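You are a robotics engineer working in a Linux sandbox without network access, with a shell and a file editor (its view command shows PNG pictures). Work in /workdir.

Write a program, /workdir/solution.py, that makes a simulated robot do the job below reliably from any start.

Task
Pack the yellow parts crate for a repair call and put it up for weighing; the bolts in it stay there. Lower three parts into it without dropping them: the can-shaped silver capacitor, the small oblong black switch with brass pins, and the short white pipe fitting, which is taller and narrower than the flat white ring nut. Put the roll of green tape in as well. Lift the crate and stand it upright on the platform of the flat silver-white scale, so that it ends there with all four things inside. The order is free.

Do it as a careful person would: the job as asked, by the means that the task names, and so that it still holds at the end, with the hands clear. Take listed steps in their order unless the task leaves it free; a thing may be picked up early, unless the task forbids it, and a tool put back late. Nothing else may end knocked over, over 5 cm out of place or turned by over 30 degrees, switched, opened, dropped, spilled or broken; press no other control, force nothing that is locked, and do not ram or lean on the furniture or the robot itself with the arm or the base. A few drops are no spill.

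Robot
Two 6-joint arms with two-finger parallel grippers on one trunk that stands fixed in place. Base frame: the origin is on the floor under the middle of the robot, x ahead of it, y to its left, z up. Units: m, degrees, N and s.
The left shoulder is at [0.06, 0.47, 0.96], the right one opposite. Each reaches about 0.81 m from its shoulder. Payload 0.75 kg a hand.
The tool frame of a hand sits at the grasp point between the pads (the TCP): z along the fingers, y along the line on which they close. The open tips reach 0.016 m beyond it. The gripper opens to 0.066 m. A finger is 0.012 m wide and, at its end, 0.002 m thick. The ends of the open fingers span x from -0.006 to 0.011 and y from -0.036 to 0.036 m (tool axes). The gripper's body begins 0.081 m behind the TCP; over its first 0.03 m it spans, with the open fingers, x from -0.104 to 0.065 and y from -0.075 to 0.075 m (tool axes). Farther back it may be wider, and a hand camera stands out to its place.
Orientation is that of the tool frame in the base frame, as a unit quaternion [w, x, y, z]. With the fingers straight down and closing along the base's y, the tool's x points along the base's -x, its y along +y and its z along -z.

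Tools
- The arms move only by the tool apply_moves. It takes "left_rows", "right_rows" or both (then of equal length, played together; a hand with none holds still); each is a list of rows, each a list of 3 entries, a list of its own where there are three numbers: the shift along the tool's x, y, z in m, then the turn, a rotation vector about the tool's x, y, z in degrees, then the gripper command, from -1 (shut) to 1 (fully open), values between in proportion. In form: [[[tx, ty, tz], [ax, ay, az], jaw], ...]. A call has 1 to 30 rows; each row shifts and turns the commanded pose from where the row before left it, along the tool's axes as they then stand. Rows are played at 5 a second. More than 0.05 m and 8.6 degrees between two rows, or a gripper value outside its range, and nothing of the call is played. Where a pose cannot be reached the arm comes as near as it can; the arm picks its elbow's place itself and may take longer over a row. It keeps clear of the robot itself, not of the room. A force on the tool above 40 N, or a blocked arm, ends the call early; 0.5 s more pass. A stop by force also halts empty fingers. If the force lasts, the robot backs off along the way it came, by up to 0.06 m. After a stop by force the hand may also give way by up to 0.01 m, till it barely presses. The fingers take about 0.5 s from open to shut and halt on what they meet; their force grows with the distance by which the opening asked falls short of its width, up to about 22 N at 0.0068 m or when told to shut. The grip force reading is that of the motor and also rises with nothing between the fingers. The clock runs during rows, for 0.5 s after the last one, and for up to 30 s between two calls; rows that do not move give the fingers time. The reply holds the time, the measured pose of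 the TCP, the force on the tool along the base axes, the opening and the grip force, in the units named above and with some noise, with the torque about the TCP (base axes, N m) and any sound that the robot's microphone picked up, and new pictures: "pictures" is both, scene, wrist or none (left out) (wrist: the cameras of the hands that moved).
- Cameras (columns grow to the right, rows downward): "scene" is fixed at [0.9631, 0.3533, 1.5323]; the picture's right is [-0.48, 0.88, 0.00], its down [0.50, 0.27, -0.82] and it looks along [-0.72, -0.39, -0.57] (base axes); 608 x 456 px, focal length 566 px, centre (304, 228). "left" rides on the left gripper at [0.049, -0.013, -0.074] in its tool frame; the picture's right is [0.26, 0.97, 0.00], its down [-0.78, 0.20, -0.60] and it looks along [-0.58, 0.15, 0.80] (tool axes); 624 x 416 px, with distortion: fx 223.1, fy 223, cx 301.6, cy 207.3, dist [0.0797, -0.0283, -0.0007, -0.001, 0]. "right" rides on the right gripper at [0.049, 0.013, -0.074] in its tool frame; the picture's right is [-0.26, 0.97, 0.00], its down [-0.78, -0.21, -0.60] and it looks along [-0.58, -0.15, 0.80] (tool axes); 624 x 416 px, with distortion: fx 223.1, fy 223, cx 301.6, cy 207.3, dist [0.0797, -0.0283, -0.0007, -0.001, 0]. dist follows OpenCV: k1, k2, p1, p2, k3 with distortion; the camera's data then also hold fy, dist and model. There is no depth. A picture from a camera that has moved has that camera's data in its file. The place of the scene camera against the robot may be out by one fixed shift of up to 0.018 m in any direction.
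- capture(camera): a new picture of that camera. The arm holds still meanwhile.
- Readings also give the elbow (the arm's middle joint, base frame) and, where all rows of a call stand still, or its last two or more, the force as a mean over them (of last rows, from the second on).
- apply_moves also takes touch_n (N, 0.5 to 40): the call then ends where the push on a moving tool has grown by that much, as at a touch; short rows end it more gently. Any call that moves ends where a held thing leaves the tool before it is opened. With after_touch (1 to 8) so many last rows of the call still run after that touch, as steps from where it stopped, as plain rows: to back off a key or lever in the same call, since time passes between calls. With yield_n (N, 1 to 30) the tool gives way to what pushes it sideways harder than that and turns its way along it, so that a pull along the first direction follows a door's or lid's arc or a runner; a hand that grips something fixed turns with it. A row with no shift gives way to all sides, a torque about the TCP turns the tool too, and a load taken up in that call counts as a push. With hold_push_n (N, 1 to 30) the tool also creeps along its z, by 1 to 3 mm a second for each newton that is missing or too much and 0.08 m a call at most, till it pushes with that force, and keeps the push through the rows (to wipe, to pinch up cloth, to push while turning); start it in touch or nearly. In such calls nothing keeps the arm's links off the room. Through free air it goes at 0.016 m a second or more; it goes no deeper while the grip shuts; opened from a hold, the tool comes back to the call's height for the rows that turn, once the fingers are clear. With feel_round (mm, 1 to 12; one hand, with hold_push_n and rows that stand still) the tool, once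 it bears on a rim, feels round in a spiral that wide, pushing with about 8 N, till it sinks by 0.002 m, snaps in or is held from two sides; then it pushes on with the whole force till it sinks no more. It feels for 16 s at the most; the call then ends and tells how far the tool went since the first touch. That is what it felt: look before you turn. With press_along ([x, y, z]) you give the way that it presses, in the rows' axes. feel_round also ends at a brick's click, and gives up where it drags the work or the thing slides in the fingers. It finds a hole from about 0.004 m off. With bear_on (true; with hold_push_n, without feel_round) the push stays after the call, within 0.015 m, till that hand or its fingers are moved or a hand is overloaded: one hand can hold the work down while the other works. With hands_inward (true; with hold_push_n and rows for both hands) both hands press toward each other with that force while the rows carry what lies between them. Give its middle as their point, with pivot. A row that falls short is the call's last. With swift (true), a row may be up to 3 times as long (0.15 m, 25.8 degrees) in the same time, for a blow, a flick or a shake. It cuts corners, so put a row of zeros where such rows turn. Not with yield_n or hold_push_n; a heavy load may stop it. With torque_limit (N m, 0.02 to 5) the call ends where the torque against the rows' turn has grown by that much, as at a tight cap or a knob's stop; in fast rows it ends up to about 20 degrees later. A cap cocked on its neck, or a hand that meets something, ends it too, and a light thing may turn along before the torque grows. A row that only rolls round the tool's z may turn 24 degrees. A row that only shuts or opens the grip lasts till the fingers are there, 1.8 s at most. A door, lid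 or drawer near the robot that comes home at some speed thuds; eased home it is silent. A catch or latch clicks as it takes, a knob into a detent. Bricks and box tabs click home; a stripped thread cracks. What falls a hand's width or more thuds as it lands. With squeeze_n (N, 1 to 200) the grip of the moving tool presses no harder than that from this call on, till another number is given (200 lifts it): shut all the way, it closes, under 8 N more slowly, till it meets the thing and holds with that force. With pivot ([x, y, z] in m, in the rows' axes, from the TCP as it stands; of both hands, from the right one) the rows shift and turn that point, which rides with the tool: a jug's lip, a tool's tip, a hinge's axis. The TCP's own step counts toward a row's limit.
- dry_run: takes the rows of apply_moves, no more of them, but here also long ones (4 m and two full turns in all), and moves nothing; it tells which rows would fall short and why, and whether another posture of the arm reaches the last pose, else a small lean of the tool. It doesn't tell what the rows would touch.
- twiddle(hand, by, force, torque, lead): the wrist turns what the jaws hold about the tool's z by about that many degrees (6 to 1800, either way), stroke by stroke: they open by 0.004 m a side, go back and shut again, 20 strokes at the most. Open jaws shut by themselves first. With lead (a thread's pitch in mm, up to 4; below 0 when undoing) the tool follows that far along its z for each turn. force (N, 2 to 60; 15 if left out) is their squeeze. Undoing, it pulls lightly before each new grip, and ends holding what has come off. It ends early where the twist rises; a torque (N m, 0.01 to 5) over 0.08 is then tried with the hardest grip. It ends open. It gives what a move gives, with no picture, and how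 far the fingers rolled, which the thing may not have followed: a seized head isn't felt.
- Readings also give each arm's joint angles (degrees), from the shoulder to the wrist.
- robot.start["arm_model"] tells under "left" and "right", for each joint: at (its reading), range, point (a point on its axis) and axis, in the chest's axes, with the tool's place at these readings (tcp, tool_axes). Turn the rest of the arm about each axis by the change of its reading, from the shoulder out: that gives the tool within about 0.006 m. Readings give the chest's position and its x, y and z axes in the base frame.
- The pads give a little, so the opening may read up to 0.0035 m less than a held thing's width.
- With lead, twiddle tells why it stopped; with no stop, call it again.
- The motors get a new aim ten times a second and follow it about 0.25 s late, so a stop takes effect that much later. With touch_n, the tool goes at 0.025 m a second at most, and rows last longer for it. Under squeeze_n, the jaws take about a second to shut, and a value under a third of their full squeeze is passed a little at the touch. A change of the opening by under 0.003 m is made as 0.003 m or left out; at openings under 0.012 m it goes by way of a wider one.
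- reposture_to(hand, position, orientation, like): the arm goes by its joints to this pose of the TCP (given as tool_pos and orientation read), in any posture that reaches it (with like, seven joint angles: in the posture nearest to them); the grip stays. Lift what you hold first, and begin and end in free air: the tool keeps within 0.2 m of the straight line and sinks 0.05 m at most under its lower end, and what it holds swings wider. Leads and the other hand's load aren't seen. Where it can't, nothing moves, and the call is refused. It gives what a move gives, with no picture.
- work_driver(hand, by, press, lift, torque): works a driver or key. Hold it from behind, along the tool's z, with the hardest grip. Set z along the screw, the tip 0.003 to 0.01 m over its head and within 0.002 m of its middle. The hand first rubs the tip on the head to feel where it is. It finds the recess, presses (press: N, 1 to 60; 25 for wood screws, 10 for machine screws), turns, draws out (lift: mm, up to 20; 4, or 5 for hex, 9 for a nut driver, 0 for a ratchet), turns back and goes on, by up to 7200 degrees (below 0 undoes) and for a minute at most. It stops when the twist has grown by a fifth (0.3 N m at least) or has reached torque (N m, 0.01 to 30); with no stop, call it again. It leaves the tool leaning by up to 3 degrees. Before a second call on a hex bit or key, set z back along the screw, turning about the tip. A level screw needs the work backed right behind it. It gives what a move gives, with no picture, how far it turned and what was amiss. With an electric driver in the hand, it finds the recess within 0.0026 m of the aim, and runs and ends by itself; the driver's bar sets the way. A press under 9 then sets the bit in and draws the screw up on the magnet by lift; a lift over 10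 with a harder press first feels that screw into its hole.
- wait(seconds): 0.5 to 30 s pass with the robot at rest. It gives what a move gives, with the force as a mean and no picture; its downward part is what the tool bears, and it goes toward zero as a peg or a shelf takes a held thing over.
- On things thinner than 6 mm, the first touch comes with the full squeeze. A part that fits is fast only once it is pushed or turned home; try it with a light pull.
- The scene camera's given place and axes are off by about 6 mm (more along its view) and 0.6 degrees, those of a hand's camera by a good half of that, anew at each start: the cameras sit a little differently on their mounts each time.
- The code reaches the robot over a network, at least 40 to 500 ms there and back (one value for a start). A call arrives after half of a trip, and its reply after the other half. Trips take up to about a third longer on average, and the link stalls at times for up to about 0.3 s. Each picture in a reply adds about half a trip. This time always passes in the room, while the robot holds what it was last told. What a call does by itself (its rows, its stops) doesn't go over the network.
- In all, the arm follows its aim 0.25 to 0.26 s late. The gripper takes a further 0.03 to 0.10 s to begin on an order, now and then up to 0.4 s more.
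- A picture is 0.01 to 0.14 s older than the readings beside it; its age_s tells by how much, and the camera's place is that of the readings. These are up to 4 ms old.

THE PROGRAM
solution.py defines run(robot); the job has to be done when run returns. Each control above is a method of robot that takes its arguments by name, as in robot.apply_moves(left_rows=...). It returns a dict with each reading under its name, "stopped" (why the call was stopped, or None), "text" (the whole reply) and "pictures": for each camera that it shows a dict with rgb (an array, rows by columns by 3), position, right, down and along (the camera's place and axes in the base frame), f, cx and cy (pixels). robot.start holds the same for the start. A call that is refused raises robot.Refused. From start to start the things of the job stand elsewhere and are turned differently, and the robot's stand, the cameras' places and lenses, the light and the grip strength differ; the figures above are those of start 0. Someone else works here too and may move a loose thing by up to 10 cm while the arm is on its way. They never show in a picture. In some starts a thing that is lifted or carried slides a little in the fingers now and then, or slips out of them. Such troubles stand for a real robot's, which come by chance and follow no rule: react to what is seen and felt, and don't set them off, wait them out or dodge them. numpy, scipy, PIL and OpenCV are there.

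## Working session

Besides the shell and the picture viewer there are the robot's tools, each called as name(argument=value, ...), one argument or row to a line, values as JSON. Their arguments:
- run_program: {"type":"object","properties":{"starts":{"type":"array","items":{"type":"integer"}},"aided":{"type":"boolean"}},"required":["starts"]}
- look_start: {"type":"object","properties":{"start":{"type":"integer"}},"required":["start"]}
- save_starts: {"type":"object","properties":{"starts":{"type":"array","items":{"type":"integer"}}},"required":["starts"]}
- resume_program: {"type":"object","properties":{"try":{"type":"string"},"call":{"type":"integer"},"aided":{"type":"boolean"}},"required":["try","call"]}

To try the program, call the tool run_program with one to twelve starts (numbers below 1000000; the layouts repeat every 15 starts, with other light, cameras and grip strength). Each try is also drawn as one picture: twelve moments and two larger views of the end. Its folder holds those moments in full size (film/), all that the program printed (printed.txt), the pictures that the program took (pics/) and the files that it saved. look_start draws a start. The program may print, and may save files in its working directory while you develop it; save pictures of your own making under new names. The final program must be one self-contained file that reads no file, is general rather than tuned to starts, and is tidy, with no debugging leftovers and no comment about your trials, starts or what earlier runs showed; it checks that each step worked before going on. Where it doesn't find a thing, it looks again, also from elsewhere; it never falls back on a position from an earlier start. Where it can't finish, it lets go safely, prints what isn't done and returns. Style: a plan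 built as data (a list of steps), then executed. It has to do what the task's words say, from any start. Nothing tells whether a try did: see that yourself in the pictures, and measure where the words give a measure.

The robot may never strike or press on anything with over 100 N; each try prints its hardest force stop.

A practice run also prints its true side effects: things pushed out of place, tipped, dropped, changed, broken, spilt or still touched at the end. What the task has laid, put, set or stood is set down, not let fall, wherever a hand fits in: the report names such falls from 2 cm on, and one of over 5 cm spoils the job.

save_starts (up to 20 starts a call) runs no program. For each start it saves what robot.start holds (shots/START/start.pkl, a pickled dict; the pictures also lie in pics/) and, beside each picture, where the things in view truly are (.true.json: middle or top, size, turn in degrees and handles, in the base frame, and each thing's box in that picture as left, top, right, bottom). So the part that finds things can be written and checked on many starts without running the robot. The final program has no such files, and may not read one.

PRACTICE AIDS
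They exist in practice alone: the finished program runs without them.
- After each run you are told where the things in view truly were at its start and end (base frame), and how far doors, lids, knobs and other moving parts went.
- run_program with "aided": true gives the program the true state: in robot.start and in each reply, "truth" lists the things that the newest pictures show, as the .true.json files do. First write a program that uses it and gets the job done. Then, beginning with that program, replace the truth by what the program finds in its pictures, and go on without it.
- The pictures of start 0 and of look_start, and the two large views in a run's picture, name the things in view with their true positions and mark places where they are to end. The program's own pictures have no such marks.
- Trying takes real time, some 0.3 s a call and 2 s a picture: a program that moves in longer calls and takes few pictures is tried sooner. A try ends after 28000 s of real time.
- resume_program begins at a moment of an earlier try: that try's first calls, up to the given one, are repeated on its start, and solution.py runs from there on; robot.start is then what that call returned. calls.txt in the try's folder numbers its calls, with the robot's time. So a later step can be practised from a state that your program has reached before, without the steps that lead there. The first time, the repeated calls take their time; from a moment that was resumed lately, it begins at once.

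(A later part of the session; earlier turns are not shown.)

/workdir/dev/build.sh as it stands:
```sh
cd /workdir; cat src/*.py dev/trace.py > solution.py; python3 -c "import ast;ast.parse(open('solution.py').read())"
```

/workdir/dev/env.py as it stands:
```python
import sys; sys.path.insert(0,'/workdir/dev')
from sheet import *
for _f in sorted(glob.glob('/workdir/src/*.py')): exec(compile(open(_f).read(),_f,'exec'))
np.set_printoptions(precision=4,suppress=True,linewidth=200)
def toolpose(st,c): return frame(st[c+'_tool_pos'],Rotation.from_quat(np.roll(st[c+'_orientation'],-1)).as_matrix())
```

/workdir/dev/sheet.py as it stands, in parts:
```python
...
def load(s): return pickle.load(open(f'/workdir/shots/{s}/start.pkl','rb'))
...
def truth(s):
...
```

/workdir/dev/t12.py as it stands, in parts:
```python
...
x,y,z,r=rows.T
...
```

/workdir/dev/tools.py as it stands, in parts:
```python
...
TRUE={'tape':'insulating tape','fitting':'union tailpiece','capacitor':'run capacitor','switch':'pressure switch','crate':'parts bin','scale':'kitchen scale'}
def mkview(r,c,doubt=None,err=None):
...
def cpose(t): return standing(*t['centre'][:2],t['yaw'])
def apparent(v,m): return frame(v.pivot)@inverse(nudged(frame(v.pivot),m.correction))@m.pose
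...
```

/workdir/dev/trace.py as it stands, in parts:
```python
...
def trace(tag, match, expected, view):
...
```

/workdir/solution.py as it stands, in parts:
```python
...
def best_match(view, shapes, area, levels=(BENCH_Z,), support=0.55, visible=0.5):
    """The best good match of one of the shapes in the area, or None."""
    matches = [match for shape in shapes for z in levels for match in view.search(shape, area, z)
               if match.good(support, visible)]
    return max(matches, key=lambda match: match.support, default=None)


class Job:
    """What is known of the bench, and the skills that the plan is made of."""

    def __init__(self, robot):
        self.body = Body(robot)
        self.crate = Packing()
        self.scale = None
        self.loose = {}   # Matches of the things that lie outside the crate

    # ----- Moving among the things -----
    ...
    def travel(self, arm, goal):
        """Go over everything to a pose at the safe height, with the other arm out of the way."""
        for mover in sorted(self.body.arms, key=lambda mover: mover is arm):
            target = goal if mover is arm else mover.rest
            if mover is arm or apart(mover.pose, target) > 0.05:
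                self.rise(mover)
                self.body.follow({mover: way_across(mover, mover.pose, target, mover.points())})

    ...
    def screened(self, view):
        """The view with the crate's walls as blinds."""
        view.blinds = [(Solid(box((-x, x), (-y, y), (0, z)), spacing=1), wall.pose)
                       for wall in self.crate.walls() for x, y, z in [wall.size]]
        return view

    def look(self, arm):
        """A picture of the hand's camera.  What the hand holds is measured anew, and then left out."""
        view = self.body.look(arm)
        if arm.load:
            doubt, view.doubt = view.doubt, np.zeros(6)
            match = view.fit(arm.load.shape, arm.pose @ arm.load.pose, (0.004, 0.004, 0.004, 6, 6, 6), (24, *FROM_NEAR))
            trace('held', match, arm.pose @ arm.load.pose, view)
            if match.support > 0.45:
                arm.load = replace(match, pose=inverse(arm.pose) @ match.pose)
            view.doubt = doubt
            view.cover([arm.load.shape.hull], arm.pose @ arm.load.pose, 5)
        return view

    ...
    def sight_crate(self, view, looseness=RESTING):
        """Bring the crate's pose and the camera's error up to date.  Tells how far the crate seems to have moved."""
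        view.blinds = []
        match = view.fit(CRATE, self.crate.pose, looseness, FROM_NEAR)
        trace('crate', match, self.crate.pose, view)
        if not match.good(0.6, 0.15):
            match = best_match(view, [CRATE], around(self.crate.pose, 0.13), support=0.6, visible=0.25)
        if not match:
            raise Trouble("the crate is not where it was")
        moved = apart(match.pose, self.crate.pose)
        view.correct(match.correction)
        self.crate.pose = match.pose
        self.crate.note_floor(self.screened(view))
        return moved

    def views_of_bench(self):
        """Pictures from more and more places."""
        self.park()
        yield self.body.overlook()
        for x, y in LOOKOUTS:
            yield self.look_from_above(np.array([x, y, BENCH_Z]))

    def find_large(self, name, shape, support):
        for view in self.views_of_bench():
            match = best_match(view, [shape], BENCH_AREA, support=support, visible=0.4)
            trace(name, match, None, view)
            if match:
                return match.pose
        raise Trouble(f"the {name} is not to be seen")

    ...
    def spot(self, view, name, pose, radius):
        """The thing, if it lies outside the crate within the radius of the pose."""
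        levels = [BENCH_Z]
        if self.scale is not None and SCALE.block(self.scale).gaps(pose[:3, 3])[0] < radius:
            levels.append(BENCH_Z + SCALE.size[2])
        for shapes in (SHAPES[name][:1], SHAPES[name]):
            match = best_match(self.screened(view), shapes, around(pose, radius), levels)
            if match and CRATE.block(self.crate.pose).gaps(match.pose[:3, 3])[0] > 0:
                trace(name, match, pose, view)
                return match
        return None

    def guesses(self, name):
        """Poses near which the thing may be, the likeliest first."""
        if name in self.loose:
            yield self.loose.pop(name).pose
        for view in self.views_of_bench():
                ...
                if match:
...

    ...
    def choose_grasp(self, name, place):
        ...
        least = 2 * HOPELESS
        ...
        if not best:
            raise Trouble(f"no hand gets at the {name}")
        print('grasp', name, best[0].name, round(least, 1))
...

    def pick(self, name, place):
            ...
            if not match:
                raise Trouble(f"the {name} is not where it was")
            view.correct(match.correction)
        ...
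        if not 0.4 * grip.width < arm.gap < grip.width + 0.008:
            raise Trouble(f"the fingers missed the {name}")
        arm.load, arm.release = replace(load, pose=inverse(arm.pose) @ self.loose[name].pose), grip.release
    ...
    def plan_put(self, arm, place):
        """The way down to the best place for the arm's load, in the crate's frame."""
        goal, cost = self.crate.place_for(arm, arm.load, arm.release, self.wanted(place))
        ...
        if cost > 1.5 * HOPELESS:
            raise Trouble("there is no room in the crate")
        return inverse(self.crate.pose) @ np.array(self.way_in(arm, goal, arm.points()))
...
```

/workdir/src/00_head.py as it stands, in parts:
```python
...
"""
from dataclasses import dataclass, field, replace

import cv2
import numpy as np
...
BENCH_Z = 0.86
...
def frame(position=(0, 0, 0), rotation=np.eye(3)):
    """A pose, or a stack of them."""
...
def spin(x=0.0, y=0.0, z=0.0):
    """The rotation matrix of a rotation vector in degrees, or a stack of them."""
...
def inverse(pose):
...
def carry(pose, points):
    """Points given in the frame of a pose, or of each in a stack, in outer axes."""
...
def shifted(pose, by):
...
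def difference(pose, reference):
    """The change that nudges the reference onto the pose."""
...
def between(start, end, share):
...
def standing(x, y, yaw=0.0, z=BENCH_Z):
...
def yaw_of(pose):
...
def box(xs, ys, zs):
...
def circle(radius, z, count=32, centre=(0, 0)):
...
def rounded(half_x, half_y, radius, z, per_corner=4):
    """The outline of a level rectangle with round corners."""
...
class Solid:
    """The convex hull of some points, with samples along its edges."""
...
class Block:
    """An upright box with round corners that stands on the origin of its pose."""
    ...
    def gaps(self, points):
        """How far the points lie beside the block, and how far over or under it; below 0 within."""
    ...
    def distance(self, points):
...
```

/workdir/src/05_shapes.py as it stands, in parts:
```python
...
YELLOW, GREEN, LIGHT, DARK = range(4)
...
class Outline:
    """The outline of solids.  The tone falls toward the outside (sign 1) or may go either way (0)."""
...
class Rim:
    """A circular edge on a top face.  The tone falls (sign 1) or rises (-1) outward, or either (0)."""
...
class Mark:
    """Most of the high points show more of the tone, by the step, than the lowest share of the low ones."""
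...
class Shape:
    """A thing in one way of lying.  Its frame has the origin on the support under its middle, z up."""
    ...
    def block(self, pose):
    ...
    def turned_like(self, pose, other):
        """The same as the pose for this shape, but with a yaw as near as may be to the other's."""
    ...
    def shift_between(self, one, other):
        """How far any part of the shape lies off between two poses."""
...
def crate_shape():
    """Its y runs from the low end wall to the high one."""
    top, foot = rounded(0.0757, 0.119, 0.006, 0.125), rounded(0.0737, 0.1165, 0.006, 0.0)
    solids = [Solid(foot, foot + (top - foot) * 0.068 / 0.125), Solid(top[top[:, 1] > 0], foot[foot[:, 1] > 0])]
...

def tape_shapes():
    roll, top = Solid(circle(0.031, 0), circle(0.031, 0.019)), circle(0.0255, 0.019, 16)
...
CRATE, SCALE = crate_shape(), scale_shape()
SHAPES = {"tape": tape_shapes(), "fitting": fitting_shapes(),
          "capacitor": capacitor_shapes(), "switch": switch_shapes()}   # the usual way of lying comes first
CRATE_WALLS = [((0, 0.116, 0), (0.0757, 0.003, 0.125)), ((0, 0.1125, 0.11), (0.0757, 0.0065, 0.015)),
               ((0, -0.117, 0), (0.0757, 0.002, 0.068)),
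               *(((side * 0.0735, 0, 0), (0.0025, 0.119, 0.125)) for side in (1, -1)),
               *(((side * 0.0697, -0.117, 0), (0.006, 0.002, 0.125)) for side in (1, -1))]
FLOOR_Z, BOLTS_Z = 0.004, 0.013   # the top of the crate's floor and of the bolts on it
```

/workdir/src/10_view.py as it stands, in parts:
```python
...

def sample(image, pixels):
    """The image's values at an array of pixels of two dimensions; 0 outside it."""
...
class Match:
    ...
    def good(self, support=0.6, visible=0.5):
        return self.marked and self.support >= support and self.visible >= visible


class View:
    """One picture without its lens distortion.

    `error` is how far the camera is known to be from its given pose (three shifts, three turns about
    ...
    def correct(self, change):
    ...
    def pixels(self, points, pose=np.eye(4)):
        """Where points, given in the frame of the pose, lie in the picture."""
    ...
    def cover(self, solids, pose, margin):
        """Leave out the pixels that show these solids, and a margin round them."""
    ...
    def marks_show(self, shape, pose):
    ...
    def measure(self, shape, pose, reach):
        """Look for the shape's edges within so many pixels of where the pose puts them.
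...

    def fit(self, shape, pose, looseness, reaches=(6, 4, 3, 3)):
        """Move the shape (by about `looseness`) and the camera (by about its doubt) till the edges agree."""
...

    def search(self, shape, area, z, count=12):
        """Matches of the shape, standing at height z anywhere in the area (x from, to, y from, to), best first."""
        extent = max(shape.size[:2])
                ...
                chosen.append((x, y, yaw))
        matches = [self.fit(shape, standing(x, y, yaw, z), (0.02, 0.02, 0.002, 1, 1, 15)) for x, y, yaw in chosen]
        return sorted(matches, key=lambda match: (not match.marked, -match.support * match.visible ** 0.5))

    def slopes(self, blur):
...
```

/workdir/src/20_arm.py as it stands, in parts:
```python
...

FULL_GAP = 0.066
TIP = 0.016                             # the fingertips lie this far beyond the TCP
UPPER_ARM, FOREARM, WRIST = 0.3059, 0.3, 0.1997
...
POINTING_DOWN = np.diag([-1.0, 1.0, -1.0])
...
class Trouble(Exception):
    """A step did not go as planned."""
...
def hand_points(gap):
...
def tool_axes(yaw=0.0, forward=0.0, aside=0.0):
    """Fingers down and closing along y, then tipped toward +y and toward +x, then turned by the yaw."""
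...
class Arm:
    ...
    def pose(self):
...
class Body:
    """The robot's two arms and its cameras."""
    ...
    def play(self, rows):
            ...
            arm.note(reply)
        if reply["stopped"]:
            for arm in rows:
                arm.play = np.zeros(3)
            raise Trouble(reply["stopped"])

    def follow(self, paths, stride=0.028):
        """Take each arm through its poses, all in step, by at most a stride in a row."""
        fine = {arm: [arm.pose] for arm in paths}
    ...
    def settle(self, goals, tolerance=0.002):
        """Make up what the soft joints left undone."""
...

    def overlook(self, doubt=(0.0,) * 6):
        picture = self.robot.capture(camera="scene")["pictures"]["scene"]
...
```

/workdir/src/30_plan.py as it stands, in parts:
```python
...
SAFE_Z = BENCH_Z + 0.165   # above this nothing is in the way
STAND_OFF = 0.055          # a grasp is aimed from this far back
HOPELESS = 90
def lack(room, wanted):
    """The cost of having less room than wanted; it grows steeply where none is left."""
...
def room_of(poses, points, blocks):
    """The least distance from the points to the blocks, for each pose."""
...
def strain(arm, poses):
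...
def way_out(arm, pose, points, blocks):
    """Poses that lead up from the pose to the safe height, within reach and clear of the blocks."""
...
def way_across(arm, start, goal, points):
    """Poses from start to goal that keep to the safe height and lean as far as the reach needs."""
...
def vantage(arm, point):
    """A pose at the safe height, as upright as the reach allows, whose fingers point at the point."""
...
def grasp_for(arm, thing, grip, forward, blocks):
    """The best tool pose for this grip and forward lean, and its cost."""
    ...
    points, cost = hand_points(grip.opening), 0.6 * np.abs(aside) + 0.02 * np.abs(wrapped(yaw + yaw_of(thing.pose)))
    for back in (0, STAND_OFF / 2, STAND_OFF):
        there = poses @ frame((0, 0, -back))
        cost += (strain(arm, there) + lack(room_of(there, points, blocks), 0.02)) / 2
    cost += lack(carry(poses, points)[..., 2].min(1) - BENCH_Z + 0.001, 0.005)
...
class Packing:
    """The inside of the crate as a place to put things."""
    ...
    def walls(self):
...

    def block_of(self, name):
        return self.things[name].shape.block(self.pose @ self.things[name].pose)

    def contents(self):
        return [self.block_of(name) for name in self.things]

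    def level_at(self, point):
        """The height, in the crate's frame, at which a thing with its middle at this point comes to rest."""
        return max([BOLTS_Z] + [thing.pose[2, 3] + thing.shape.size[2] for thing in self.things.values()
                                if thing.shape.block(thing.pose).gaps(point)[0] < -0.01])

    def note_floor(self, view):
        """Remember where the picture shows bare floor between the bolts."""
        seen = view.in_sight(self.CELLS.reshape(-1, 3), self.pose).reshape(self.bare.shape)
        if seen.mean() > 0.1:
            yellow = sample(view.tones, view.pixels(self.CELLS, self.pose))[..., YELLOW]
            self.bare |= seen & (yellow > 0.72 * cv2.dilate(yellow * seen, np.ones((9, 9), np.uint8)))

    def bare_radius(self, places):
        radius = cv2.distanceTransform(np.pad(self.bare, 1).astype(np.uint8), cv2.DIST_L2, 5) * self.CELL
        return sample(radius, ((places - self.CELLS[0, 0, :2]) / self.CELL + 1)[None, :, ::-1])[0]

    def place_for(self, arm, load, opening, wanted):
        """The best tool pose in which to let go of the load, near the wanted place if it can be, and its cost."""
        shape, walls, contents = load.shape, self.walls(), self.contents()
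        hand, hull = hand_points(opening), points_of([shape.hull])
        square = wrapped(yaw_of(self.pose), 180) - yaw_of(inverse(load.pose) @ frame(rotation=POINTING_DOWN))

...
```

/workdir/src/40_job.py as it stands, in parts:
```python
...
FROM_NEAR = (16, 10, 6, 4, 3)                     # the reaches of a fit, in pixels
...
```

```bash
cd /workdir; python3 - <<'E'
p='src/05_shapes.py'; s=open(p).read()
a=s.index("    top, foot = rounded(0.0757"); b=s.index("def tape_shapes")
s=s[:a]+'''    top, foot = rounded(0.0748, 0.1172, 0.006, 0.1243), rounded(0.0718, 0.1143, 0.006, 0.001)
    solids = [Solid(foot, foot + (top - foot) * 0.535), Solid(top[top[:, 1] > 0], foot[foot[:, 1] > 0])]
    for side in (1, -1):
        solids.append(Solid(top[top[:, 0] * side > 0], foot[foot[:, 0] * side > 0],
                            [(side * 0.064, -0.1172, 0.1243), (side * 0.061, -0.1143, 0.001)]))
    return Shape((0.075, 0.1175, 0.125), 0.006, [Outline(solids, YELLOW)])


def scale_shape():
    """Its display and its tare button are at the -y end."""
    plate = Solid(rounded(0.0845, 0.1095, 0.018, 0.018, 6), rounded(0.0845, 0.1095, 0.018, 0.0165, 6))
    button = (0.055, -0.086)
    return Shape((0.085, 0.11, 0.018), 0.018, [Outline([plate], LIGHT, 0), Rim(0.009, 0.02, DARK, 1, button)],
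                 [Mark(DARK, circle(0.006, 0.02, 12, button), circle(0.016, 0.018, 12, button), 0.15)])


'''+s[b:]
s=s.replace('''CRATE_WALLS = [((0, 0.116, 0), (0.0757, 0.003, 0.125)), ((0, 0.1125, 0.11), (0.0757, 0.0065, 0.015)),
               ((0, -0.117, 0), (0.0757, 0.002, 0.068)),
               *(((side * 0.0735, 0, 0), (0.0025, 0.119, 0.125)) for side in (1, -1)),
               *(((side * 0.0697, -0.117, 0), (0.006, 0.002, 0.125)) for side in (1, -1))]''','''CRATE_WALLS = [((0, 0.1145, 0), (0.075, 0.003, 0.125)), ((0, 0.111, 0.11), (0.075, 0.0065, 0.015)),
               ((0, -0.115, 0), (0.075, 0.0025, 0.068)),
               *(((side * 0.0725, 0, 0), (0.0025, 0.1175, 0.125)) for side in (1, -1)),
               *(((side * 0.069, -0.115, 0), (0.006, 0.0025, 0.125)) for side in (1, -1))]''')
open(p,'w').write(s)
E
cd dev; export OPENBLAS_NUM_THREADS=1; python3 t12.py; cat > t13.py <<'E'
from tools import *
E=[]
for s in range(60):
    st=load(s); tr=truth(s); v=mkview(st,'scene',[.015]*3+[.6]*3); C=cpose(tr['parts bin'])
    c=v.fit(CRATE,C,np.zeros(6),(25,*FROM_NEAR)); v.correct(c.correction); v.doubt=np.zeros(6)
    ms=[(v.fit(sh,cpose(tr[TRUE[n]]),(.01,.01,.0,0,0,2),(8,5,3,3)),cpose(tr[TRUE[n]])) for n,sh in (('scale',SCALE),('tape',SHAPES['tape'][0]),('capacitor',SHAPES['capacitor'][0]))]
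    E.append(np.concatenate([1000*(m.pose-P)[:2,3] for m,P in ms]+[[ms[0][0].marked, v.marks_show(SCALE,ms[0][0].pose@frame(rotation=spin(z=180)))]]))
print(np.mean(E,0),np.std(E,0),np.abs(E).max(0))
for run in ('006_start7','006_start9'):
    for t,r in pickle.load(open(f'../runs/{run}/log.pkl','rb')):
        for c in r['pictures']:
            if t!='crate': continue
            tr=[x for x in r['truth'] if x['name']=='parts bin'][0]; v=mkview(r,c,[.01]*3+[3]*3)
            m=v.fit(CRATE,cpose(tr),np.zeros(6),(30,*FROM_NEAR)); P=apparent(v,m)
            pts,tg,nr,_,_=v.measure(CRATE,P,3); d=np.sum((tg-v.pixels(pts,P))*nr,1)
            print(c,round(m.support,2),round(m.visible,2),(m.correction*[1e3,1e3,1e3,1,1,1]).round(1),d.mean().round(2),d.std().round(2))
E
python3 t13.py
```

```text
px offsets [ 0.0239 -0.0241 -0.0327  0.1473  0.1501]
long top 4795 -0.08 1.04
high top 1234 -0.09 0.88
low top 0 nan nan
long foot 0 nan nan
end foot 0 nan nan
vert 5176 0.7 0.71
vert hi 3213 0.61 0.72
{'name': 'parts bin', 'centre': [0.351, -0.021, 0.922], 'size': [0.15, 0.235, 0.125], 'yaw': 166.0, 'tilt': 0, 'foot_top_z': [0.86, 0.985], 'handles': [[0.378, 0.09, 0.925]], 'box': [205, 215, 342, 329]} {'name': 'kitchen scale', 'centre': [0.55, 0.0, 0.869], 'size': [0.17, 0.22, 0.018], 'yaw': 0.0, 'tilt': 0, 'foot_top_z': [0.86, 0.878], 'box': [253, 311, 400, 432]}
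[ 0.7337 -0.1552  0.3843  0.218  -0.3073 -0.0403  0.9833  0.05  ] [0.9201 1.129  1.3145 1.1494 1.7645 1.7571 0.128  0.2179] [3.0686 2.5285 3.1316 3.4853 9.1968 8.4447 1.     1.    ]
right 0.88 0.87 [ 9.  -4.4 -1.6 -1.2 -0.5  0.9] -0.12 0.73
right 0.81 0.6 [ 9.7 -4.  -2.3 -1.3 -0.5  1.2] -0.09 0.79
right 0.56 0.85 [ 7.6 -5.7  0.3  2.3 -0.5  0.8] 0.52 1.54
right 0.9 0.37 [-9.2  0.3  9.8 -1.5 -0.9  1.1] -0.0 0.09
right 0.99 0.71 [ 9.5  2.1 -2.6 -1.2 -0.7  1.4] 0.04 0.28
right 0.96 0.86 [ 5.3  6.5 -1.5 -1.4 -0.4  1.3] -0.04 0.53
right 0.98 0.31 [ 3.7  5.  -2.3 -1.  -0.5  1.8] 0.02 0.27
right 0.87 0.66 [ 3.3  7.6 -4.5 -0.7 -1.7  1.3] -0.11 0.83
right 0.82 0.91 [ 1.6  8.4 -3.2 -1.5 -1.7  0.5] 0.1 0.82
left 0.89 0.72 [ 1.3  8.2  3.1  1.1  0.7 -1.1] 0.09 0.68
left 0.87 0.83 [-1.4  4.6  3.   1.5 -0.1 -1.3] 0.08 0.88
left 0.94 0.34 [-0.6  4.6  0.8  2.1  0.4 -1. ] 0.05 0.39
left 0.86 0.74 [ 0.1  6.8  2.9  1.8  0.6 -1.4] 0.19 0.84
left 0.96 0.86 [ 0.1  7.3  4.6  1.9  0.5 -1.5] -0.05 0.59
left 0.92 0.35 [ 0.   6.6 -0.6  1.7 -0.  -1.9] 0.11 0.58
left 0.77 0.7 [ 2.4  6.6 -2.6  1.3 -0.3 -1.9] -0.17 1.06
left 0.85 0.92 [ 0.5  6.9  0.3  1.8 -0.2 -1.4] 0.22 0.81
right 0.95 0.86 [ 4.2  7.   0.2 -0.6 -2.2 -1.4] 0.01 0.49
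right 0.92 0.64 [ 4.1  6.1  1.  -0.4 -2.1 -0.3] 0.06 0.52
right 0.91 0.71 [ 3.   5.2 -1.4 -0.9 -2.1 -0.2] 0.13 0.65
right 0.76 0.32 [ 0.1  5.4 -3.  -0.3 -4.3  0.9] -0.21 1.31
right 0.89 0.75 [ 0.5  6.9 -1.5 -2.  -2.4 -0.3] 0.16 0.76
right 0.93 0.81 [-0.8  3.5 -3.2 -2.5 -2.3 -0.1] 0.12 0.57
right 0.99 0.3 [-5.4  4.8 -6.1 -2.5 -2.5 -0. ] 0.05 0.33
right 0.86 0.67 [-3.2  4.5 -5.  -2.2 -1.9  0.5] -0.02 1.04
right 0.89 0.94 [ 0.1  5.  -3.6 -2.4 -2.  -0. ] 0.04 0.79
left 0.89 0.83 [-1.3  2.9  6.3  1.4  0.2  0. ] 0.24 0.96
left 0.96 0.67 [-0.   3.5  5.2  0.9  0.2  0.1] -0.02 0.56
left 0.96 0.3 [0.4 4.1 4.4 0.9 0.6 0.8] 0.05 0.6
left 1.0 0.74 [-0.7  3.7  6.   1.   0.5  0.2] -0.0 0.27
left 0.97 0.88 [-0.7  4.4  6.   0.6  0.9  0. ] -0.1 0.64
left 1.0 0.38 [ 0.3  4.   4.4  0.6  0.8 -0.4] -0.01 0.15
left 0.95 0.61 [ 0.7  3.9  5.5  0.7  1.  -0.6] 0.01 0.49
left 0.99 0.86 [ 2.   3.8  6.4  1.   1.1 -0.4] -0.02 0.36/workdir/dev/t12.py:25: RuntimeWarning: Mean of empty slice.
  print(name,m.sum(),r[m].mean().round(2),r[m].std().round(2))
numpy/_core/_methods.py:144: RuntimeWarning: invalid value encountered in scalar divide
  ret = ret.dtype.type(ret / rcount)
numpy/_core/_methods.py:222: RuntimeWarning: Degrees of freedom <= 0 for slice
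  ret = _var(a, axis=axis, dtype=dtype, out=out, ddof=ddof,
numpy/_core/_methods.py:180: RuntimeWarning: invalid value encountered in divide
  arrmean = um.true_divide(arrmean, div, out=arrmean,
numpy/_core/_methods.py:214: RuntimeWarning: invalid value encountered in scalar divide
  ret = ret.dtype.type(ret / rcount)
```

```bash
cd /workdir; python3 - <<'E'
p='src/05_shapes.py'; s=open(p).read()
s=s.replace("rounded(0.0718, 0.1143, 0.006, 0.001)","rounded(0.0723, 0.1148, 0.006, 0.001)").replace("(side * 0.061, -0.1143, 0.001)","(side * 0.061, -0.1148, 0.001)")
open(p,'w').write(s)
p='src/10_view.py'; s=open(p).read()
s=s.replace('''        return self.marked and self.support >= support and self.visible >= visible
''','''        return self.marked and self.support >= support and self.visible >= visible

    @property
    def quality(self):
        return self.marked + self.support * self.visible ** 0.5
''')
s=s.replace("def search(self, shape, area, z, count=12):","def search(self, shape, area, z, looseness=LEVEL, count=12):")
s=s.replace('''        matches = [self.fit(shape, standing(x, y, yaw, z), (0.02, 0.02, 0.002, 1, 1, 15)) for x, y, yaw in chosen]
        return sorted(matches, key=lambda match: (not match.marked, -match.support * match.visible ** 0.5))
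''','''        matches = [self.fit(shape, standing(x, y, yaw, z), looseness) for x, y, yaw in chosen]
        if matches and shape.yaw_range == 360:
            matches.append(self.fit(shape, max(matches, key=lambda match: match.quality).pose @ HALF_TURN, looseness))
        return matches
''').replace("(x from, to, y from, to), best first.","(x from, to, y from, to).")
s=s.replace('''def sample(image, pixels):''','''HALF_TURN = frame(rotation=spin(z=180))
# How loosely a pose is known: three shifts and three turns.
FIXED, RESTING, LEVEL = np.zeros(6), (0.006, 0.006, 0, 0, 0, 3), (0.02, 0.02, 0, 0, 0, 15)
HELD, TUMBLED = (0.004, 0.004, 0.004, 6, 6, 6), (0.01, 0.01, 0.008, 8, 8, 10)
# How far a fit looks for the edges in each of its rounds, in pixels.
CLOSELY, WIDELY = (6, 4, 3, 3), (24, 16, 10, 6, 4, 3)


def sample(image, pixels):''').replace("reaches=(6, 4, 3, 3)","reaches=CLOSELY")
open(p,'w').write(s)
p='src/20_arm.py'; s=open(p).read()
s=s.replace('''        if reply["stopped"]:
            for arm in rows:
                arm.play = np.zeros(3)
            raise Trouble(reply["stopped"])
''','''        if reply["stopped"]:
            for arm in rows:
                arm.play = np.zeros(3)
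            raise Trouble(reply["stopped"])
        if any(arm.load and arm.gap < EMPTY_GAP for arm in rows):
            raise Trouble("the fingers are empty")
''').replace("FULL_GAP = 0.066\n","FULL_GAP, EMPTY_GAP = 0.066, 0.002\n").replace("def overlook(self, doubt=(0.0,) * 6):","def overlook(self, doubt=FIXED):")
open(p,'w').write(s)
E
cat > src/40_job.py <<'E'


# ---------------------------------------------------------------------------------------------
# The job
# ---------------------------------------------------------------------------------------------

BENCH_AREA = (0.18, 0.7, -0.52, 0.52)
LOOKOUTS = [(0.56, 0.2), (0.56, -0.24), (0.36, 0.24), (0.36, -0.24), (0.42, 0.42), (0.42, -0.42), (0.52, 0.0)]
SCENE_DOUBT, HAND_DOUBT = (0.015, 0.015, 0.015, 0.6, 0.6, 0.6), (0.005, 0.005, 0.006, 3, 3, 3)   # at the start
PINCH_OPENING = 0.03
PLATFORM = frame((0, 0.048, SCALE.size[2]))   # standing here, the crate keeps off the scale's button


def around(pose, radius):
    return pose[0, 3] - radius, pose[0, 3] + radius, pose[1, 3] - radius, pose[1, 3] + radius


def apart(one, other):
    return np.linalg.norm(one[:3, 3] - other[:3, 3])


def tilt_of(pose):
    return np.degrees(np.arccos(min(pose[2, 2], 1)))


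def best_of(matches, support=0.55, visible=0.5):
    return max((match for match in matches if match.good(support, visible)), key=lambda match: match.quality, default=None)


def best_match(view, shapes, area, levels=(BENCH_Z,), support=0.55, visible=0.5, looseness=LEVEL):
    """The best good match of one of the shapes in the area, or None."""
    return best_of([match for shape in shapes for z in levels for match in view.search(shape, area, z, looseness)],
                   support, visible)


class Job:
    """What is known of the bench, and the skills that the plan is made of."""

    def __init__(self, robot):
        self.body = Body(robot)
        self.crate = Packing()
        self.scale = None
        self.loose = {}        # Matches of the things that lie outside the crate
        self.taken = None      # the name of the thing in hand, and the pose it was taken from
        self.carrying = False  # whether the hands hold the crate

    # ----- Moving among the things -----

    def fixtures(self):
        blocks = [Block(standing(0.5, 0, z=0), (1, 1, BENCH_Z - 0.015))]
        if self.scale is not None:
            blocks.append(SCALE.block(self.scale))
        return blocks + (self.crate.walls() if self.crate.pose is not None else [])

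    def things(self, but=None):
        return [thing.shape.block(thing.pose) for name, thing in self.loose.items() if name != but] + self.crate.contents()

    def climb(self, arm, pose, points):
        """The way up from a pose.  Things that the hand straddles there are left straight behind."""
        others = [block for block in self.things() if block.distance(carry(pose, points)).min() > 0.003]
        return way_out(arm, pose, points, self.fixtures() + others)

    def descent(self, arm, goal, points):
        return np.array(self.climb(arm, goal, points)[::-1] + [goal])

    def rise(self, arm):
        self.body.follow({arm: self.climb(arm, arm.pose, arm.points())}, 0.014)

    def cross(self, arm, goal):
        self.rise(arm)
        self.body.follow({arm: way_across(arm, arm.pose, goal, arm.points())})

    def park(self, but=None):
        for arm in self.body.arms:
            if arm is not but and apart(arm.pose, arm.rest) > 0.05:
                self.cross(arm, arm.rest)

    def travel(self, arm, goal):
        """Go over everything to a pose at the safe height, with the other arm out of the way."""
        self.park(but=arm)
        self.cross(arm, goal)

    # ----- Looking -----

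    def screened(self, view):
        """The view with the crate's walls as blinds."""
        view.blinds = [(Solid(box((-x, x), (-y, y), (0, z)), spacing=1), wall.pose)
                       for wall in self.crate.walls() for x, y, z in [wall.size]]
        return view

    def look(self, arm):
        """A picture of the hand's camera.  What the hand holds is measured anew, and then left out."""
        view = self.body.look(arm)
        if arm.load:
            doubt, view.doubt = view.doubt, FIXED
            match = view.fit(arm.load.shape, arm.pose @ arm.load.pose, HELD, WIDELY)
            trace('held', match, arm.pose @ arm.load.pose, view)
            if match.support > 0.45:
                arm.load = replace(match, pose=inverse(arm.pose) @ match.pose)
            view.doubt = doubt
            view.cover([arm.load.shape.hull], arm.pose @ arm.load.pose, 5)
        return view

    def look_at(self, point, arm=None):
        arm = arm or min(self.body.arms, key=lambda arm: np.linalg.norm(point - arm.shoulder))
        self.travel(arm, vantage(arm, point))
        return self.look(arm)

    def look_into_crate(self, arm):
        return self.look_at(self.crate.pose[:3, 3] - [0.03, 0, 0], arm)

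    def views_of_bench(self, scene_doubt=FIXED):
        """Pictures from more and more places."""
        self.park()
        yield self.body.overlook(scene_doubt)
        for x, y in LOOKOUTS:
            yield self.look_at(np.array([x, y, BENCH_Z]))

    def sight_crate(self, view, looseness=RESTING):
        """Bring the crate's pose and the camera's error up to date.  Tells how far the crate seems to have moved."""
        match = view.fit(CRATE, self.crate.pose, looseness, WIDELY[1:])
        trace('crate', match, self.crate.pose, view)
        if not match.good(0.7, 0.12):
            found = view.search(CRATE, around(self.crate.pose, 0.13), self.crate.pose[2, 3])
            match = best_of([match] + [other for other in found if other.pose[:2, 0] @ self.crate.pose[:2, 0] > 0], 0.55, 0.12)
            trace('crate2', match, self.crate.pose, view)
        if not match:
            raise Trouble("the crate is not where it was")
        moved = CRATE.shift_between(match.pose, self.crate.pose)
        view.correct(match.correction)
        self.crate.pose = match.pose
        self.screened(view)
        return moved

    def find_crate(self):
        """Find the crate, and learn from it how far each camera is off."""
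        matches = (best_match(view, [CRATE], BENCH_AREA, visible=0.4) for view in self.views_of_bench(SCENE_DOUBT))
        match = next(filter(None, matches), None)
        if not match:
            raise Trouble("the crate is not to be seen")
        self.crate.pose = match.pose
        for arm, looseness in zip(self.body.arms, (LEVEL, RESTING)):
            view = self.look_into_crate(arm)
            view.doubt = np.array(HAND_DOUBT)
            match = best_of(view.fit(CRATE, self.crate.pose @ turn, looseness, (40, *WIDELY))
                            for turn in (np.eye(4), HALF_TURN))
            trace('first', match, self.crate.pose, view)
            if not match:
                raise Trouble(f"the {arm.name} hand does not see the crate")
            view.correct(match.correction)
            self.crate.pose = match.pose
            self.crate.note_floor(self.screened(view))

    def overview(self):
        """A scene picture that is tied to the crate as the hands have seen it."""
        self.park()
        view = self.body.overlook(SCENE_DOUBT)
        self.sight_crate(view, FIXED)
        view.doubt = FIXED
        return view

    def survey(self):
        """Note where the things seem to be, to go there and to keep clear of them."""
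        view = self.overview()
        scale = best_match(view, [SCALE], BENCH_AREA, visible=0.4)
        trace('scale', scale, None, view)
        self.scale = scale and scale.pose
        for name, shapes in SHAPES.items():
            match = best_match(view, shapes[:1], BENCH_AREA, support=0.38)
            trace(name, match, None, view)
            if match:
                self.loose[name] = match

    def spot(self, view, name, pose, radius):
        """The thing, if it lies outside the crate within the radius of the pose."""
        levels = [BENCH_Z]
        if self.scale is not None and SCALE.block(self.scale).gaps(pose[:3, 3])[0] < radius:
            levels.append(BENCH_Z + SCALE.size[2])
        for shapes in (SHAPES[name][:1], SHAPES[name]):
            match = best_match(self.screened(view), shapes, around(pose, radius), levels)
            if match and not self.crate.spans(match.pose):
                trace(name, match, pose, view)
                return match
        trace(name, None, pose, view)
        return None

    def seen_inside(self, name):
        """Look into the crate for the thing, from either side, and note how it lies."""
        expected = self.crate.things.pop(name, None)
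        for arm in sorted(self.body.arms, key=lambda arm: -apart(arm.pose, arm.rest)):
            view = self.look_into_crate(arm)
            self.sight_crate(view)
            self.crate.note_floor(view)
            levels = self.crate.pose[2, 3] + np.array([BOLTS_Z, BOLTS_Z + 0.022])
            match = ((expected and best_of([view.fit(expected.shape, self.crate.pose @ expected.pose, TUMBLED, WIDELY[2:])],
                                           visible=0.35))
                     or best_match(view, SHAPES[name], around(self.crate.pose, 0.1), levels, 0.55, 0.35, TUMBLED))
            trace('inside', match, expected and self.crate.pose @ expected.pose, view)
            if match and self.crate.spans(match.pose):
                self.crate.things[name] = replace(match, pose=inverse(self.crate.pose) @ match.pose)
                return True
        return False

    def guesses(self, name):
        """Poses near which the thing may be, the likeliest first."""
        if name in self.loose:
            yield self.loose.pop(name).pose
        for count, view in enumerate(self.views_of_bench()):
            for shapes in (SHAPES[name][:1], SHAPES[name][1:]):
                match = best_match(self.screened(view), shapes, BENCH_AREA, support=0.45)
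                trace('guess', match, None, view)
                if match:
                    yield match.pose
            if count == 0:
                yield self.crate.pose

    def locate(self, name):
        """Find the thing, outside the crate or in it, and see it from close by.  Its neighbours are looked over too."""
        for guess in self.guesses(name):
            if self.crate.spans(guess):
                if self.seen_inside(name):
                    return
                continue
            view = self.look_at(guess[:3, 3])
            match = self.spot(view, name, guess, 0.03) or self.spot(view, name, guess, 0.13)
            if match:
                view.correct(match.correction)
                for other, thing in self.loose.items():
                    if apart(thing.pose, match.pose) < 0.2:
                        self.loose[other] = self.spot(view, other, thing.pose, 0.03) or thing
                self.loose[name] = match
                return
        raise Trouble(f"the {name} is not to be seen")

    # ----- Packing -----

    def choose_grasp(self, name, place):
        """The arm, the grip and the thing's pose in the hand that serve best for both taking it and putting it in."""
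        thing, blocks = self.loose[name], self.fixtures() + self.things(but=name)
        grasps = [(*grasp_for(arm, thing, grip, forward, blocks), arm, grip)
                  for arm in self.body.arms for grip in thing.shape.grips for forward in (10, 0, 20, 32, 45)]
        best, least = None, 2 * HOPELESS
        for pose, cost, arm, grip in sorted(grasps, key=lambda grasp: round(grasp[1] / 3)):
            if cost < min(HOPELESS, least - 4):
                load = replace(thing, pose=inverse(pose) @ thing.pose)
                cost += self.crate.place_for(arm, load, grip.release, place)[1]
                if cost < least:
                    best, least = (arm, grip, load), cost
        if not best:
            raise Trouble(f"no hand gets at the {name}")
        print('grasp', name, best[0].name, round(least, 1))
        return best

    def aim(self, arm, name, load):
        """Line the hand up with the thing by its own camera.  Gives the tool pose of the grasp."""
        for _ in range(3):
            view, seen = self.look(arm), self.loose[name]
            match = best_match(self.screened(view), [seen.shape], around(seen.pose, 0.02), [seen.pose[2, 3]], 0.45)
            trace('aim', match, seen.pose, view)
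            if not match:
                break
            view.correct(match.correction)
            self.loose[name] = replace(match, pose=match.shape.turned_like(match.pose, seen.pose))
            grasp = self.loose[name].pose @ inverse(load.pose)
            if apart(grasp @ STAND_OFF, arm.pose) < 0.014:
                return grasp
            self.body.follow({arm: [grasp @ STAND_OFF]}, 0.014)
        raise Trouble(f"the {name} is not where it was")

    def pick(self, name, place):
        arm, grip, load = self.choose_grasp(name, place)
        path = self.descent(arm, self.loose[name].pose @ inverse(load.pose) @ STAND_OFF, hand_points(grip.opening))
        arm.opening, arm.release = grip.opening, grip.release
        self.travel(arm, path[0])
        self.body.follow({arm: path}, 0.02)
        grasp = self.aim(arm, name, load)
        self.body.follow({arm: [between(grasp @ STAND_OFF, grasp, 0.3), grasp]}, 0.01)
        self.body.settle({arm: grasp})
        self.body.grip([arm], 0)
        print('gap', name, arm.gap, (1000 * difference(arm.pose, grasp)[:3]).round(1))
        if not 0.4 * grip.width < arm.gap < grip.width + 0.008:
            raise Trouble(f"the fingers missed the {name}")
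        self.taken = name, self.loose.pop(name).pose
        arm.load = replace(load, pose=inverse(arm.pose) @ self.taken[1])
        self.rise(arm)

    def way_to_place(self, arm, place):
        """The way down to the best place for the arm's load, in the crate's frame."""
        goal, cost = self.crate.place_for(arm, arm.load, arm.release, place)
        print('put', round(cost, 1), (1000 * (inverse(self.crate.pose) @ goal @ arm.load.pose)[:3, 3]).round())
        if cost > 1.5 * HOPELESS:
            raise Trouble("there is no room in the crate")
        return inverse(self.crate.pose) @ self.descent(arm, goal, arm.points())

    def set_down(self, arm, path):
        """Follow the path down with the load and let go at its end.  Gives the load as it was left."""
        self.body.follow({arm: path}, 0.01)
        miss = difference(arm.pose, path[-1])
        print('down', (1000 * miss[:3]).round(1))
        if np.linalg.norm(miss[:3]) > 0.003:
            self.body.follow({arm: path[-1:]}, 0.01)
        if apart(arm.pose, path[-1]) > 0.016:
            raise Trouble("something is in the way")
        left, arm.load = replace(arm.load, pose=arm.pose @ arm.load.pose), None
        self.body.grip([arm], arm.release)
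        return left

    def put(self, arm, name, place):
        for _ in range(4):
            path, held = self.way_to_place(arm, place), arm.load.pose
            self.travel(arm, self.crate.pose @ path[0])
            if self.sight_crate(self.look(arm)) < 0.012 and arm.load.shape.shift_between(held, arm.load.pose) < 0.004:
                self.crate.take_in(name, self.set_down(arm, self.crate.pose @ path))
                self.rise(arm)
                return
        raise Trouble("things keep shifting")

    def holder(self):
        return next((arm for arm in self.body.arms if arm.load), None)

    def pack(self, name, place):
        """Lower the thing into the crate, near the place (ahead of its middle and to the left) if that can be."""
        if not self.holder():
            self.locate(name)
            if name in self.crate.things:
                return
            self.pick(name, place)
        self.put(self.holder(), name, place)
        if not self.seen_inside(name):
            raise Trouble(f"the {name} is not to be seen in the crate")

    # ----- Weighing -----

    def find_scale(self):
        self.sight_crate(self.look_into_crate(self.body.arms[0]))
        for view in chain([self.overview()], self.views_of_bench()):
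            match = best_match(self.screened(view), [SCALE], BENCH_AREA, visible=0.4)
            trace('scale', match, self.scale, view)
            if match:
                self.scale = match.pose
                return
        raise Trouble("the scale is not to be seen")

    def on_platform(self):
        """The pose in which the crate is to end."""
        return CRATE.turned_like(self.scale @ PLATFORM, self.crate.pose)

    def take_crate(self):
        """Pinch the crate's near wall with both hands."""
        paths = {}
        for arm in self.body.arms:
            grasp, cost = pinch_for(arm, self.crate, self.on_platform(), self.things())
            print('pinch', arm.name, round(cost, 1), (inverse(self.crate.pose) @ grasp)[:3, 3], round(tilt_of(grasp @ frame(rotation=POINTING_DOWN))))
            if cost > 2 * HOPELESS:
                raise Trouble(f"the {arm.name} hand does not get at the crate")
            paths[arm] = inverse(self.crate.pose) @ self.descent(arm, grasp, hand_points(PINCH_OPENING))
            arm.opening = arm.release = PINCH_OPENING
            self.cross(arm, self.crate.pose @ paths[arm][0])
        moved = self.sight_crate(self.body.overlook())
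        for arm in self.body.arms:
            moved += self.sight_crate(self.body.look(arm, (0.005, 0.005, 0.004, 0.7, 0.7, 0.7)), FIXED)
        if moved > 0.015:
            raise Trouble("the crate has been moved")
        for arm, path in paths.items():
            self.body.follow({arm: self.crate.pose @ path}, 0.01)
        self.body.settle({arm: self.crate.pose @ path[-1] for arm, path in paths.items()})
        self.body.grip(self.body.arms, 0)
        print('gaps', [arm.gap for arm in self.body.arms])
        self.carrying = True

    def bring_crate(self, goal, tolerance):
        """Move the crate with both hands till the scene camera sees it at the goal."""
        for _ in range(4):
            start, holds = self.crate.pose, {arm: inverse(self.crate.pose) @ arm.pose for arm in self.body.arms}
            self.body.follow({arm: [between(start, goal, k / 4) @ hold for k in (1, 2, 3, 4)] for arm, hold in holds.items()}, 0.008)
            print('hands', [(difference(arm.pose, goal @ hold) * [1e3, 1e3, 1e3, 1, 1, 1]).round(1) for arm, hold in holds.items()], [arm.gap for arm in holds])
            self.crate.pose = between(*(arm.pose @ inverse(hold) for arm, hold in holds.items()), 0.5)
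            self.sight_crate(self.body.overlook(), TUMBLED)
            print('crate off', (difference(self.crate.pose, goal) * [1e3, 1e3, 1e3, 1, 1, 1]).round(1))
            if tilt_of(self.crate.pose) > 20:
                break
            if CRATE.shift_between(self.crate.pose, goal) < tolerance:
                return
        raise Trouble("the crate does not follow the hands")

    def leave_crate(self):
        self.carrying = False
        self.body.grip(self.body.arms, PINCH_OPENING)
        for arm in self.body.arms:
            self.rise(arm)

    def weigh(self):
        """Stand the crate on the scale's platform."""
        self.find_scale()
        self.take_crate()
        goal = self.on_platform()
        self.bring_crate(standing(*self.crate.pose[:2, 3], yaw_of(self.crate.pose), goal[2, 3] + 0.03), 0.015)
        self.bring_crate(shifted(goal, (0, 0, 0.025)), 0.006)
        self.bring_crate(goal, 0.006)
        self.leave_crate()
        self.park()
        self.sight_crate(self.body.overlook(), TUMBLED)

    # ----- When something has gone wrong -----

    def recover(self):
        """Get the hands clear.  A thing that is still held stays in the hand."""
        for arm in self.body.arms:
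            if arm.load and arm.gap < EMPTY_GAP:
                fallen = arm.pose @ arm.load.pose
                self.loose[self.taken[0]], arm.load = replace(arm.load, pose=standing(*fallen[:2, 3])), None
            if not arm.load and arm.opening == 0:
                self.body.grip([arm], arm.release)
            self.rise(arm)
E
cat > src/90_run.py <<'E'


# ---------------------------------------------------------------------------------------------
# The plan
# ---------------------------------------------------------------------------------------------

@dataclass
class Step:
    words: str
    skill: object
    arguments: tuple = ()


PLAN = [Step("find the crate", Job.find_crate),
        Step("look over the bench", Job.survey),
        Step("put the switch into the crate", Job.pack, ("switch", (0.02, 0.02))),
        Step("put the tape into the crate", Job.pack, ("tape", (0.03, -0.04))),
        Step("put the capacitor into the crate", Job.pack, ("capacitor", (0.03, 0.085))),
        Step("put the fitting into the crate", Job.pack, ("fitting", (-0.03, -0.075))),
        Step("stand the crate on the scale", Job.weigh)]


def run(robot):
    job = Job(robot)
    for step in PLAN:
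        print('STEP', step.words)
        for attempt in range(3):
            try:
                step.skill(job, *step.arguments)
                break
            except Trouble as trouble:
                print('TROUBLE', trouble)
                if job.carrying:
                    return
                job.recover()
E
python3 - <<'E'
p='/workdir/src/30_plan.py'; s=open(p).read()
s=s.replace("STAND_OFF = 0.055          # a grasp is aimed from this far back","STAND_OFF = frame((0, 0, -0.055))   # a grasp is aimed from this far back")
s=s.replace('''    for back in (0, STAND_OFF / 2, STAND_OFF):
        there = poses @ frame((0, 0, -back))
''','''    for share in (0, 0.5, 1):
        there = poses @ between(np.eye(4), STAND_OFF, share)
''')
a=s.index("    def block_of"); b=s.index("    def note_floor")
s=s[:a]+'''    def contents(self):
        return [thing.shape.block(self.pose @ thing.pose) for thing in self.things.values()]

    def spans(self, pose):
        return CRATE.block(self.pose).gaps(pose[:3, 3])[0] < 0

    def facing(self, pose):
        """The crate's pose, or that turned half round, whichever has its x away from the robot."""
        return pose if pose[0, 0] > 0 else pose @ HALF_TURN

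    def take_in(self, name, thing):
        """Note a thing that has been let go inside, as it will come to rest."""
        pose = inverse(self.pose) @ thing.pose
        middle = carry(pose, (0, 0, thing.shape.size[2] / 2))
        level = max([BOLTS_Z] + [other.pose[2, 3] + other.shape.size[2] for other in self.things.values()
                                 if other.shape.block(other.pose).gaps(middle)[0] < -0.01])
        self.things[name] = replace(thing, pose=standing(*middle[:2], yaw_of(pose), min(level, pose[2, 3])))

'''+s[b:]
s=s.replace('''        shape, walls, contents = load.shape, self.walls(), self.contents()
''','''        shape, walls, contents = load.shape, self.walls(), self.contents()
        wanted = np.array(wanted) * np.sign(self.pose[0, 0])
''')
s+='''

def pinch_for(arm, crate, goal, blocks):
    """The best tool pose for pinching the crate's near wall, from where it stands to the goal, and its cost."""
    along, lean = box(np.arange(0.04, 0.081, 0.005), np.arange(20, 56, 2.5), [0])[:, :2].T
    tips = frame(np.c_[0 * along - 0.0728, arm.side * along, 0 * along + 0.094], tool_axes(-90.0 * arm.side, lean))
    holds = tips @ frame((0, 0, -TIP))
    poses, points = crate.facing(crate.pose) @ holds, hand_points(0.03)
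    cost = (lack(room_of(poses, points, crate.walls()), 0.01) + lack(room_of(poses, points, blocks), 0.015)
            + strain(arm, poses) + strain(arm, shifted(crate.facing(goal), (0, 0, 0.03)) @ holds)
            + 0.1 * np.abs(lean - 35) + 100 * np.abs(along - 0.055))
    return poses[cost.argmin()], cost.min()
'''
open(p,'w').write(s)
p='/workdir/src/00_head.py'; s=open(p).read()
s=s.replace("field, replace\n","field, replace\nfrom itertools import chain\n")
open(p,'w').write(s)
E
sh dev/build.sh
```

```text
(no output)
```

run_program(
  starts=[0],
)

```text
start 0: the program ran to its end; ended at 345 s after 149 calls; force stops 0; side effects: none; picture: runs/009_start0/film.png
truly, at the start (base frame, m): run capacitor middle [0.375, 0.168, 0.909], turned -57.0 degrees; parts bin middle [0.37, 0.0, 0.922], turned 0.0 degrees; pressure switch middle [0.427, 0.279, 0.873], turned -99.0 degrees; union tailpiece middle [0.411, -0.318, 0.881], turned 115.0 degrees; insulating tape middle [0.413, -0.18, 0.869], turned -8.0 degrees; kitchen scale pan top [0.55, 0.018, 0.878], turned 0.0 degrees; hex bolt middle [0.34, 0.063, 0.869], turned 13.0 degrees; hex bolt middle [0.343, -0.066, 0.869], turned -18.0 degrees; hex bolt middle [0.341, 0.023, 0.869], turned -10.0 degrees; hex bolt middle [0.395, 0.065, 0.869], turned 24.0 degrees; hex bolt middle [0.346, -0.026, 0.869], turned 2.0 degrees; hex bolt middle [0.401, -0.072, 0.869], turned -4.0 degrees; hex bolt middle [0.392, -0.023, 0.869], turned 2.0 degrees; kitchen scale middle [0.55, 0.0, 0.869], turned 0.0 degrees
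truly, at the end (base frame, m): run capacitor middle [0.558, 0.141, 0.935], turned 96.0 degrees; parts bin middle [0.555, 0.054, 0.94], turned -1.0 degrees; pressure switch middle [0.585, 0.09, 0.895], turned 172.0 degrees; union tailpiece middle [0.528, 0.055, 0.914], turned 149.0 degrees; insulating tape middle [0.592, 0.016, 0.896], turned -7.0 degrees; hex bolt middle [0.527, 0.118, 0.887], turned 12.0 degrees
truly, parts that move: kitchen scale tare button slides from 0 (shut) to 2 (open) mm: -0 at the start, -0 to -0 on the way, -0 at the end; shaft seal box lid turns from 0 (shut) to 150 (open) degrees: -0 at the start, -0 to -0 on the way, -0 at the end; front puller jaw turns from -6 (shut) to 28 (open) degrees: -1.2 at the start, -1.2 to -1.2 on the way, -1.2 at the end; upper puller jaw turns from -6 (shut) to 28 (open) degrees: 19.3 at the start, 19.3 to 19.3 on the way, 19.3 at the end; repair kit box lid turns from 0 (shut) to 150 (open) degrees: -0 at the start, -0 to -0 on the way, -0 at the end; puller spindle slides from -60 (shut) to 2 (open) mm: 0 at the start, 0 to 0 on the way, 0 at the end; rear puller jaw turns from -6 (shut) to 28 (open) degrees: -1.5 at the start, -1.5 to -1.5 on the way, -1.5 at the end
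   0.1  0.1  0.1  0. ] e [ 0.7 -0.1  5.3  0.5  2.4  0.1]
 58 crate 0.96/1.00/1 [ 0.3719 -0.0076  0.86  ] -1 d [0. 0. 0. 0. 0. 0.] c [ 3.6 -1.3 -1.4 -0.   0.2 -0.1] e [10.5 -4.4  0.3 -0.7  0.1 -0.8]
 59 scale none
 60 scale none
 61 scale none
 62 scale 0.97/0.47/1 [ 0.5569 -0.0043  0.86  ] -2 d [] c [ 0.   0.  -0.8  0.   0.2 -0. ] e [ 2.4 -2.3 -3.1 -0.  -0.8 -0.2]
pinch left 1.3 [-0.0728  0.0611  0.1088] 23
pinch right 0.0 [-0.0728 -0.0642  0.1071] 35
 63 crate 0.96/1.00/1 [ 0.3718 -0.0075  0.86  ] -1 d [-0.1  0.   0.   0.   0.   0. ] c [0. 0. 0. 0. 0. 0.] e [14.1 -5.8 -1.  -0.7  0.3 -0.9]
 64 crate 0.85/0.57/1 [ 0.3718 -0.0075  0.86  ] -1 d [0. 0. 0. 0. 0. 0.] c [2.  2.1 3.2 1.1 1.6 0.2] e [ 0.5 -0.2  5.3  0.6  2.5  0.1]
 65 crate 0.76/0.51/1 [ 0.3718 -0.0075  0.86  ] -1 d [0. 0. 0. 0. 0. 0.] c [-0.   4.4  1.7 -0.  -0.7 -0.4] e [ 2.4 -2.3 -3.1 -0.  -0.8 -0.2]
gaps [0.0026, 0.0029]
hands [array([-0.9, -0. , -6.3,  0.8,  0.5,  0.7]), array([ 0.4,  1. , -6.5, -0.4,  0.9, -0.3])] [0.0029, 0.0029]
 66 crate 0.87/1.00/1 [ 0.3672 -0.0063  0.8991] -1 d [-3.6  0.1 -1.  -0.2  2.5 -0.4] c [0. 0. 0. 0. 0. 0.] e [14.1 -5.8 -1.  -0.7  0.3 -0.9]
crate off [-4.6  1.2 -8.9 -0.   3.2 -0.3]
hands [array([2.2, 1.1, 1. , 0.1, 0.6, 0.1]), array([ 0.8,  0.2,  2.4, -0.1,  0.3,  0.1])] [0.0029, 0.0029]
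 67 crate 0.84/0.87/1 [0.556  0.0385 0.9011] -1 d [-2.9 -6.  -2.9 -1.7  1.9  0.4] c [0. 0. 0. 0. 0. 0.] e [14.1 -5.8 -1.  -0.7  0.3 -0.9]
crate off [-2.2 -5.2 -1.9 -1.7  2.4  0.5]
hands [array([ 1.1, -1.1, -7.2,  0.2,  1. , -0.2]), array([ 0. , -1. , -7.6, -0.6,  0.8, -0.5])] [0.0031, 0.0029]
 68 crate 0.85/0.85/1 [0.5563 0.0421 0.8933] -1 d [-0.9  0.3 -0.7  0.2  0.1  0.4] c [0. 0. 0. 0. 0. 0.] e [14.1 -5.8 -1.  -0.7  0.3 -0.9]
crate off [-1.9 -1.6 -9.7 -0.   1.   0.1]
hands [array([-0.2, -0.1,  1.7, -0.2, -0.5,  0.1]), array([ 0.4, -0.2,  1.3, -0.1, -0.4,  0.2])] [0.0031, 0.0029]
 69 crate 0.83/0.87/1 [0.5587 0.0434 0.9054] -1 d [-0.2 -0.1  0.2 -0.3  0.5 -0.1] c [0. 0. 0. 0. 0. 0.] e [14.1 -5.8 -1.  -0.7  0.3 -0.9]
crate off [ 0.6 -0.3  2.4 -0.4  0.1  0. ]
hands [array([-0.4,  1.2,  3.3,  0.1, -0.3,  0.1]), array([-1.3,  0.6,  3.7,  0.3, -0. ,  0. ])] [0.0031, 0.0029]
 70 crate 0.86/0.82/1 [0.5573 0.0443 0.8808] -1 d [-0.3 -0.8 -1.1  0.1 -0.4  0.1] c [0. 0. 0. 0. 0. 0.] e [14.1 -5.8 -1.  -0.7  0.3 -0.9]
crate off [-0.8  0.6  2.8  0.3 -0.5  0.2]
 71 crate 0.96/0.81/1 [0.555  0.043  0.8746] -1 d [-2.3 -1.3 -6.2 -1.1  1.9  0.2] c [0. 0. 0. 0. 0. 0.] e [14.1 -5.8 -1.  -0.7  0.3 -0.9]
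```

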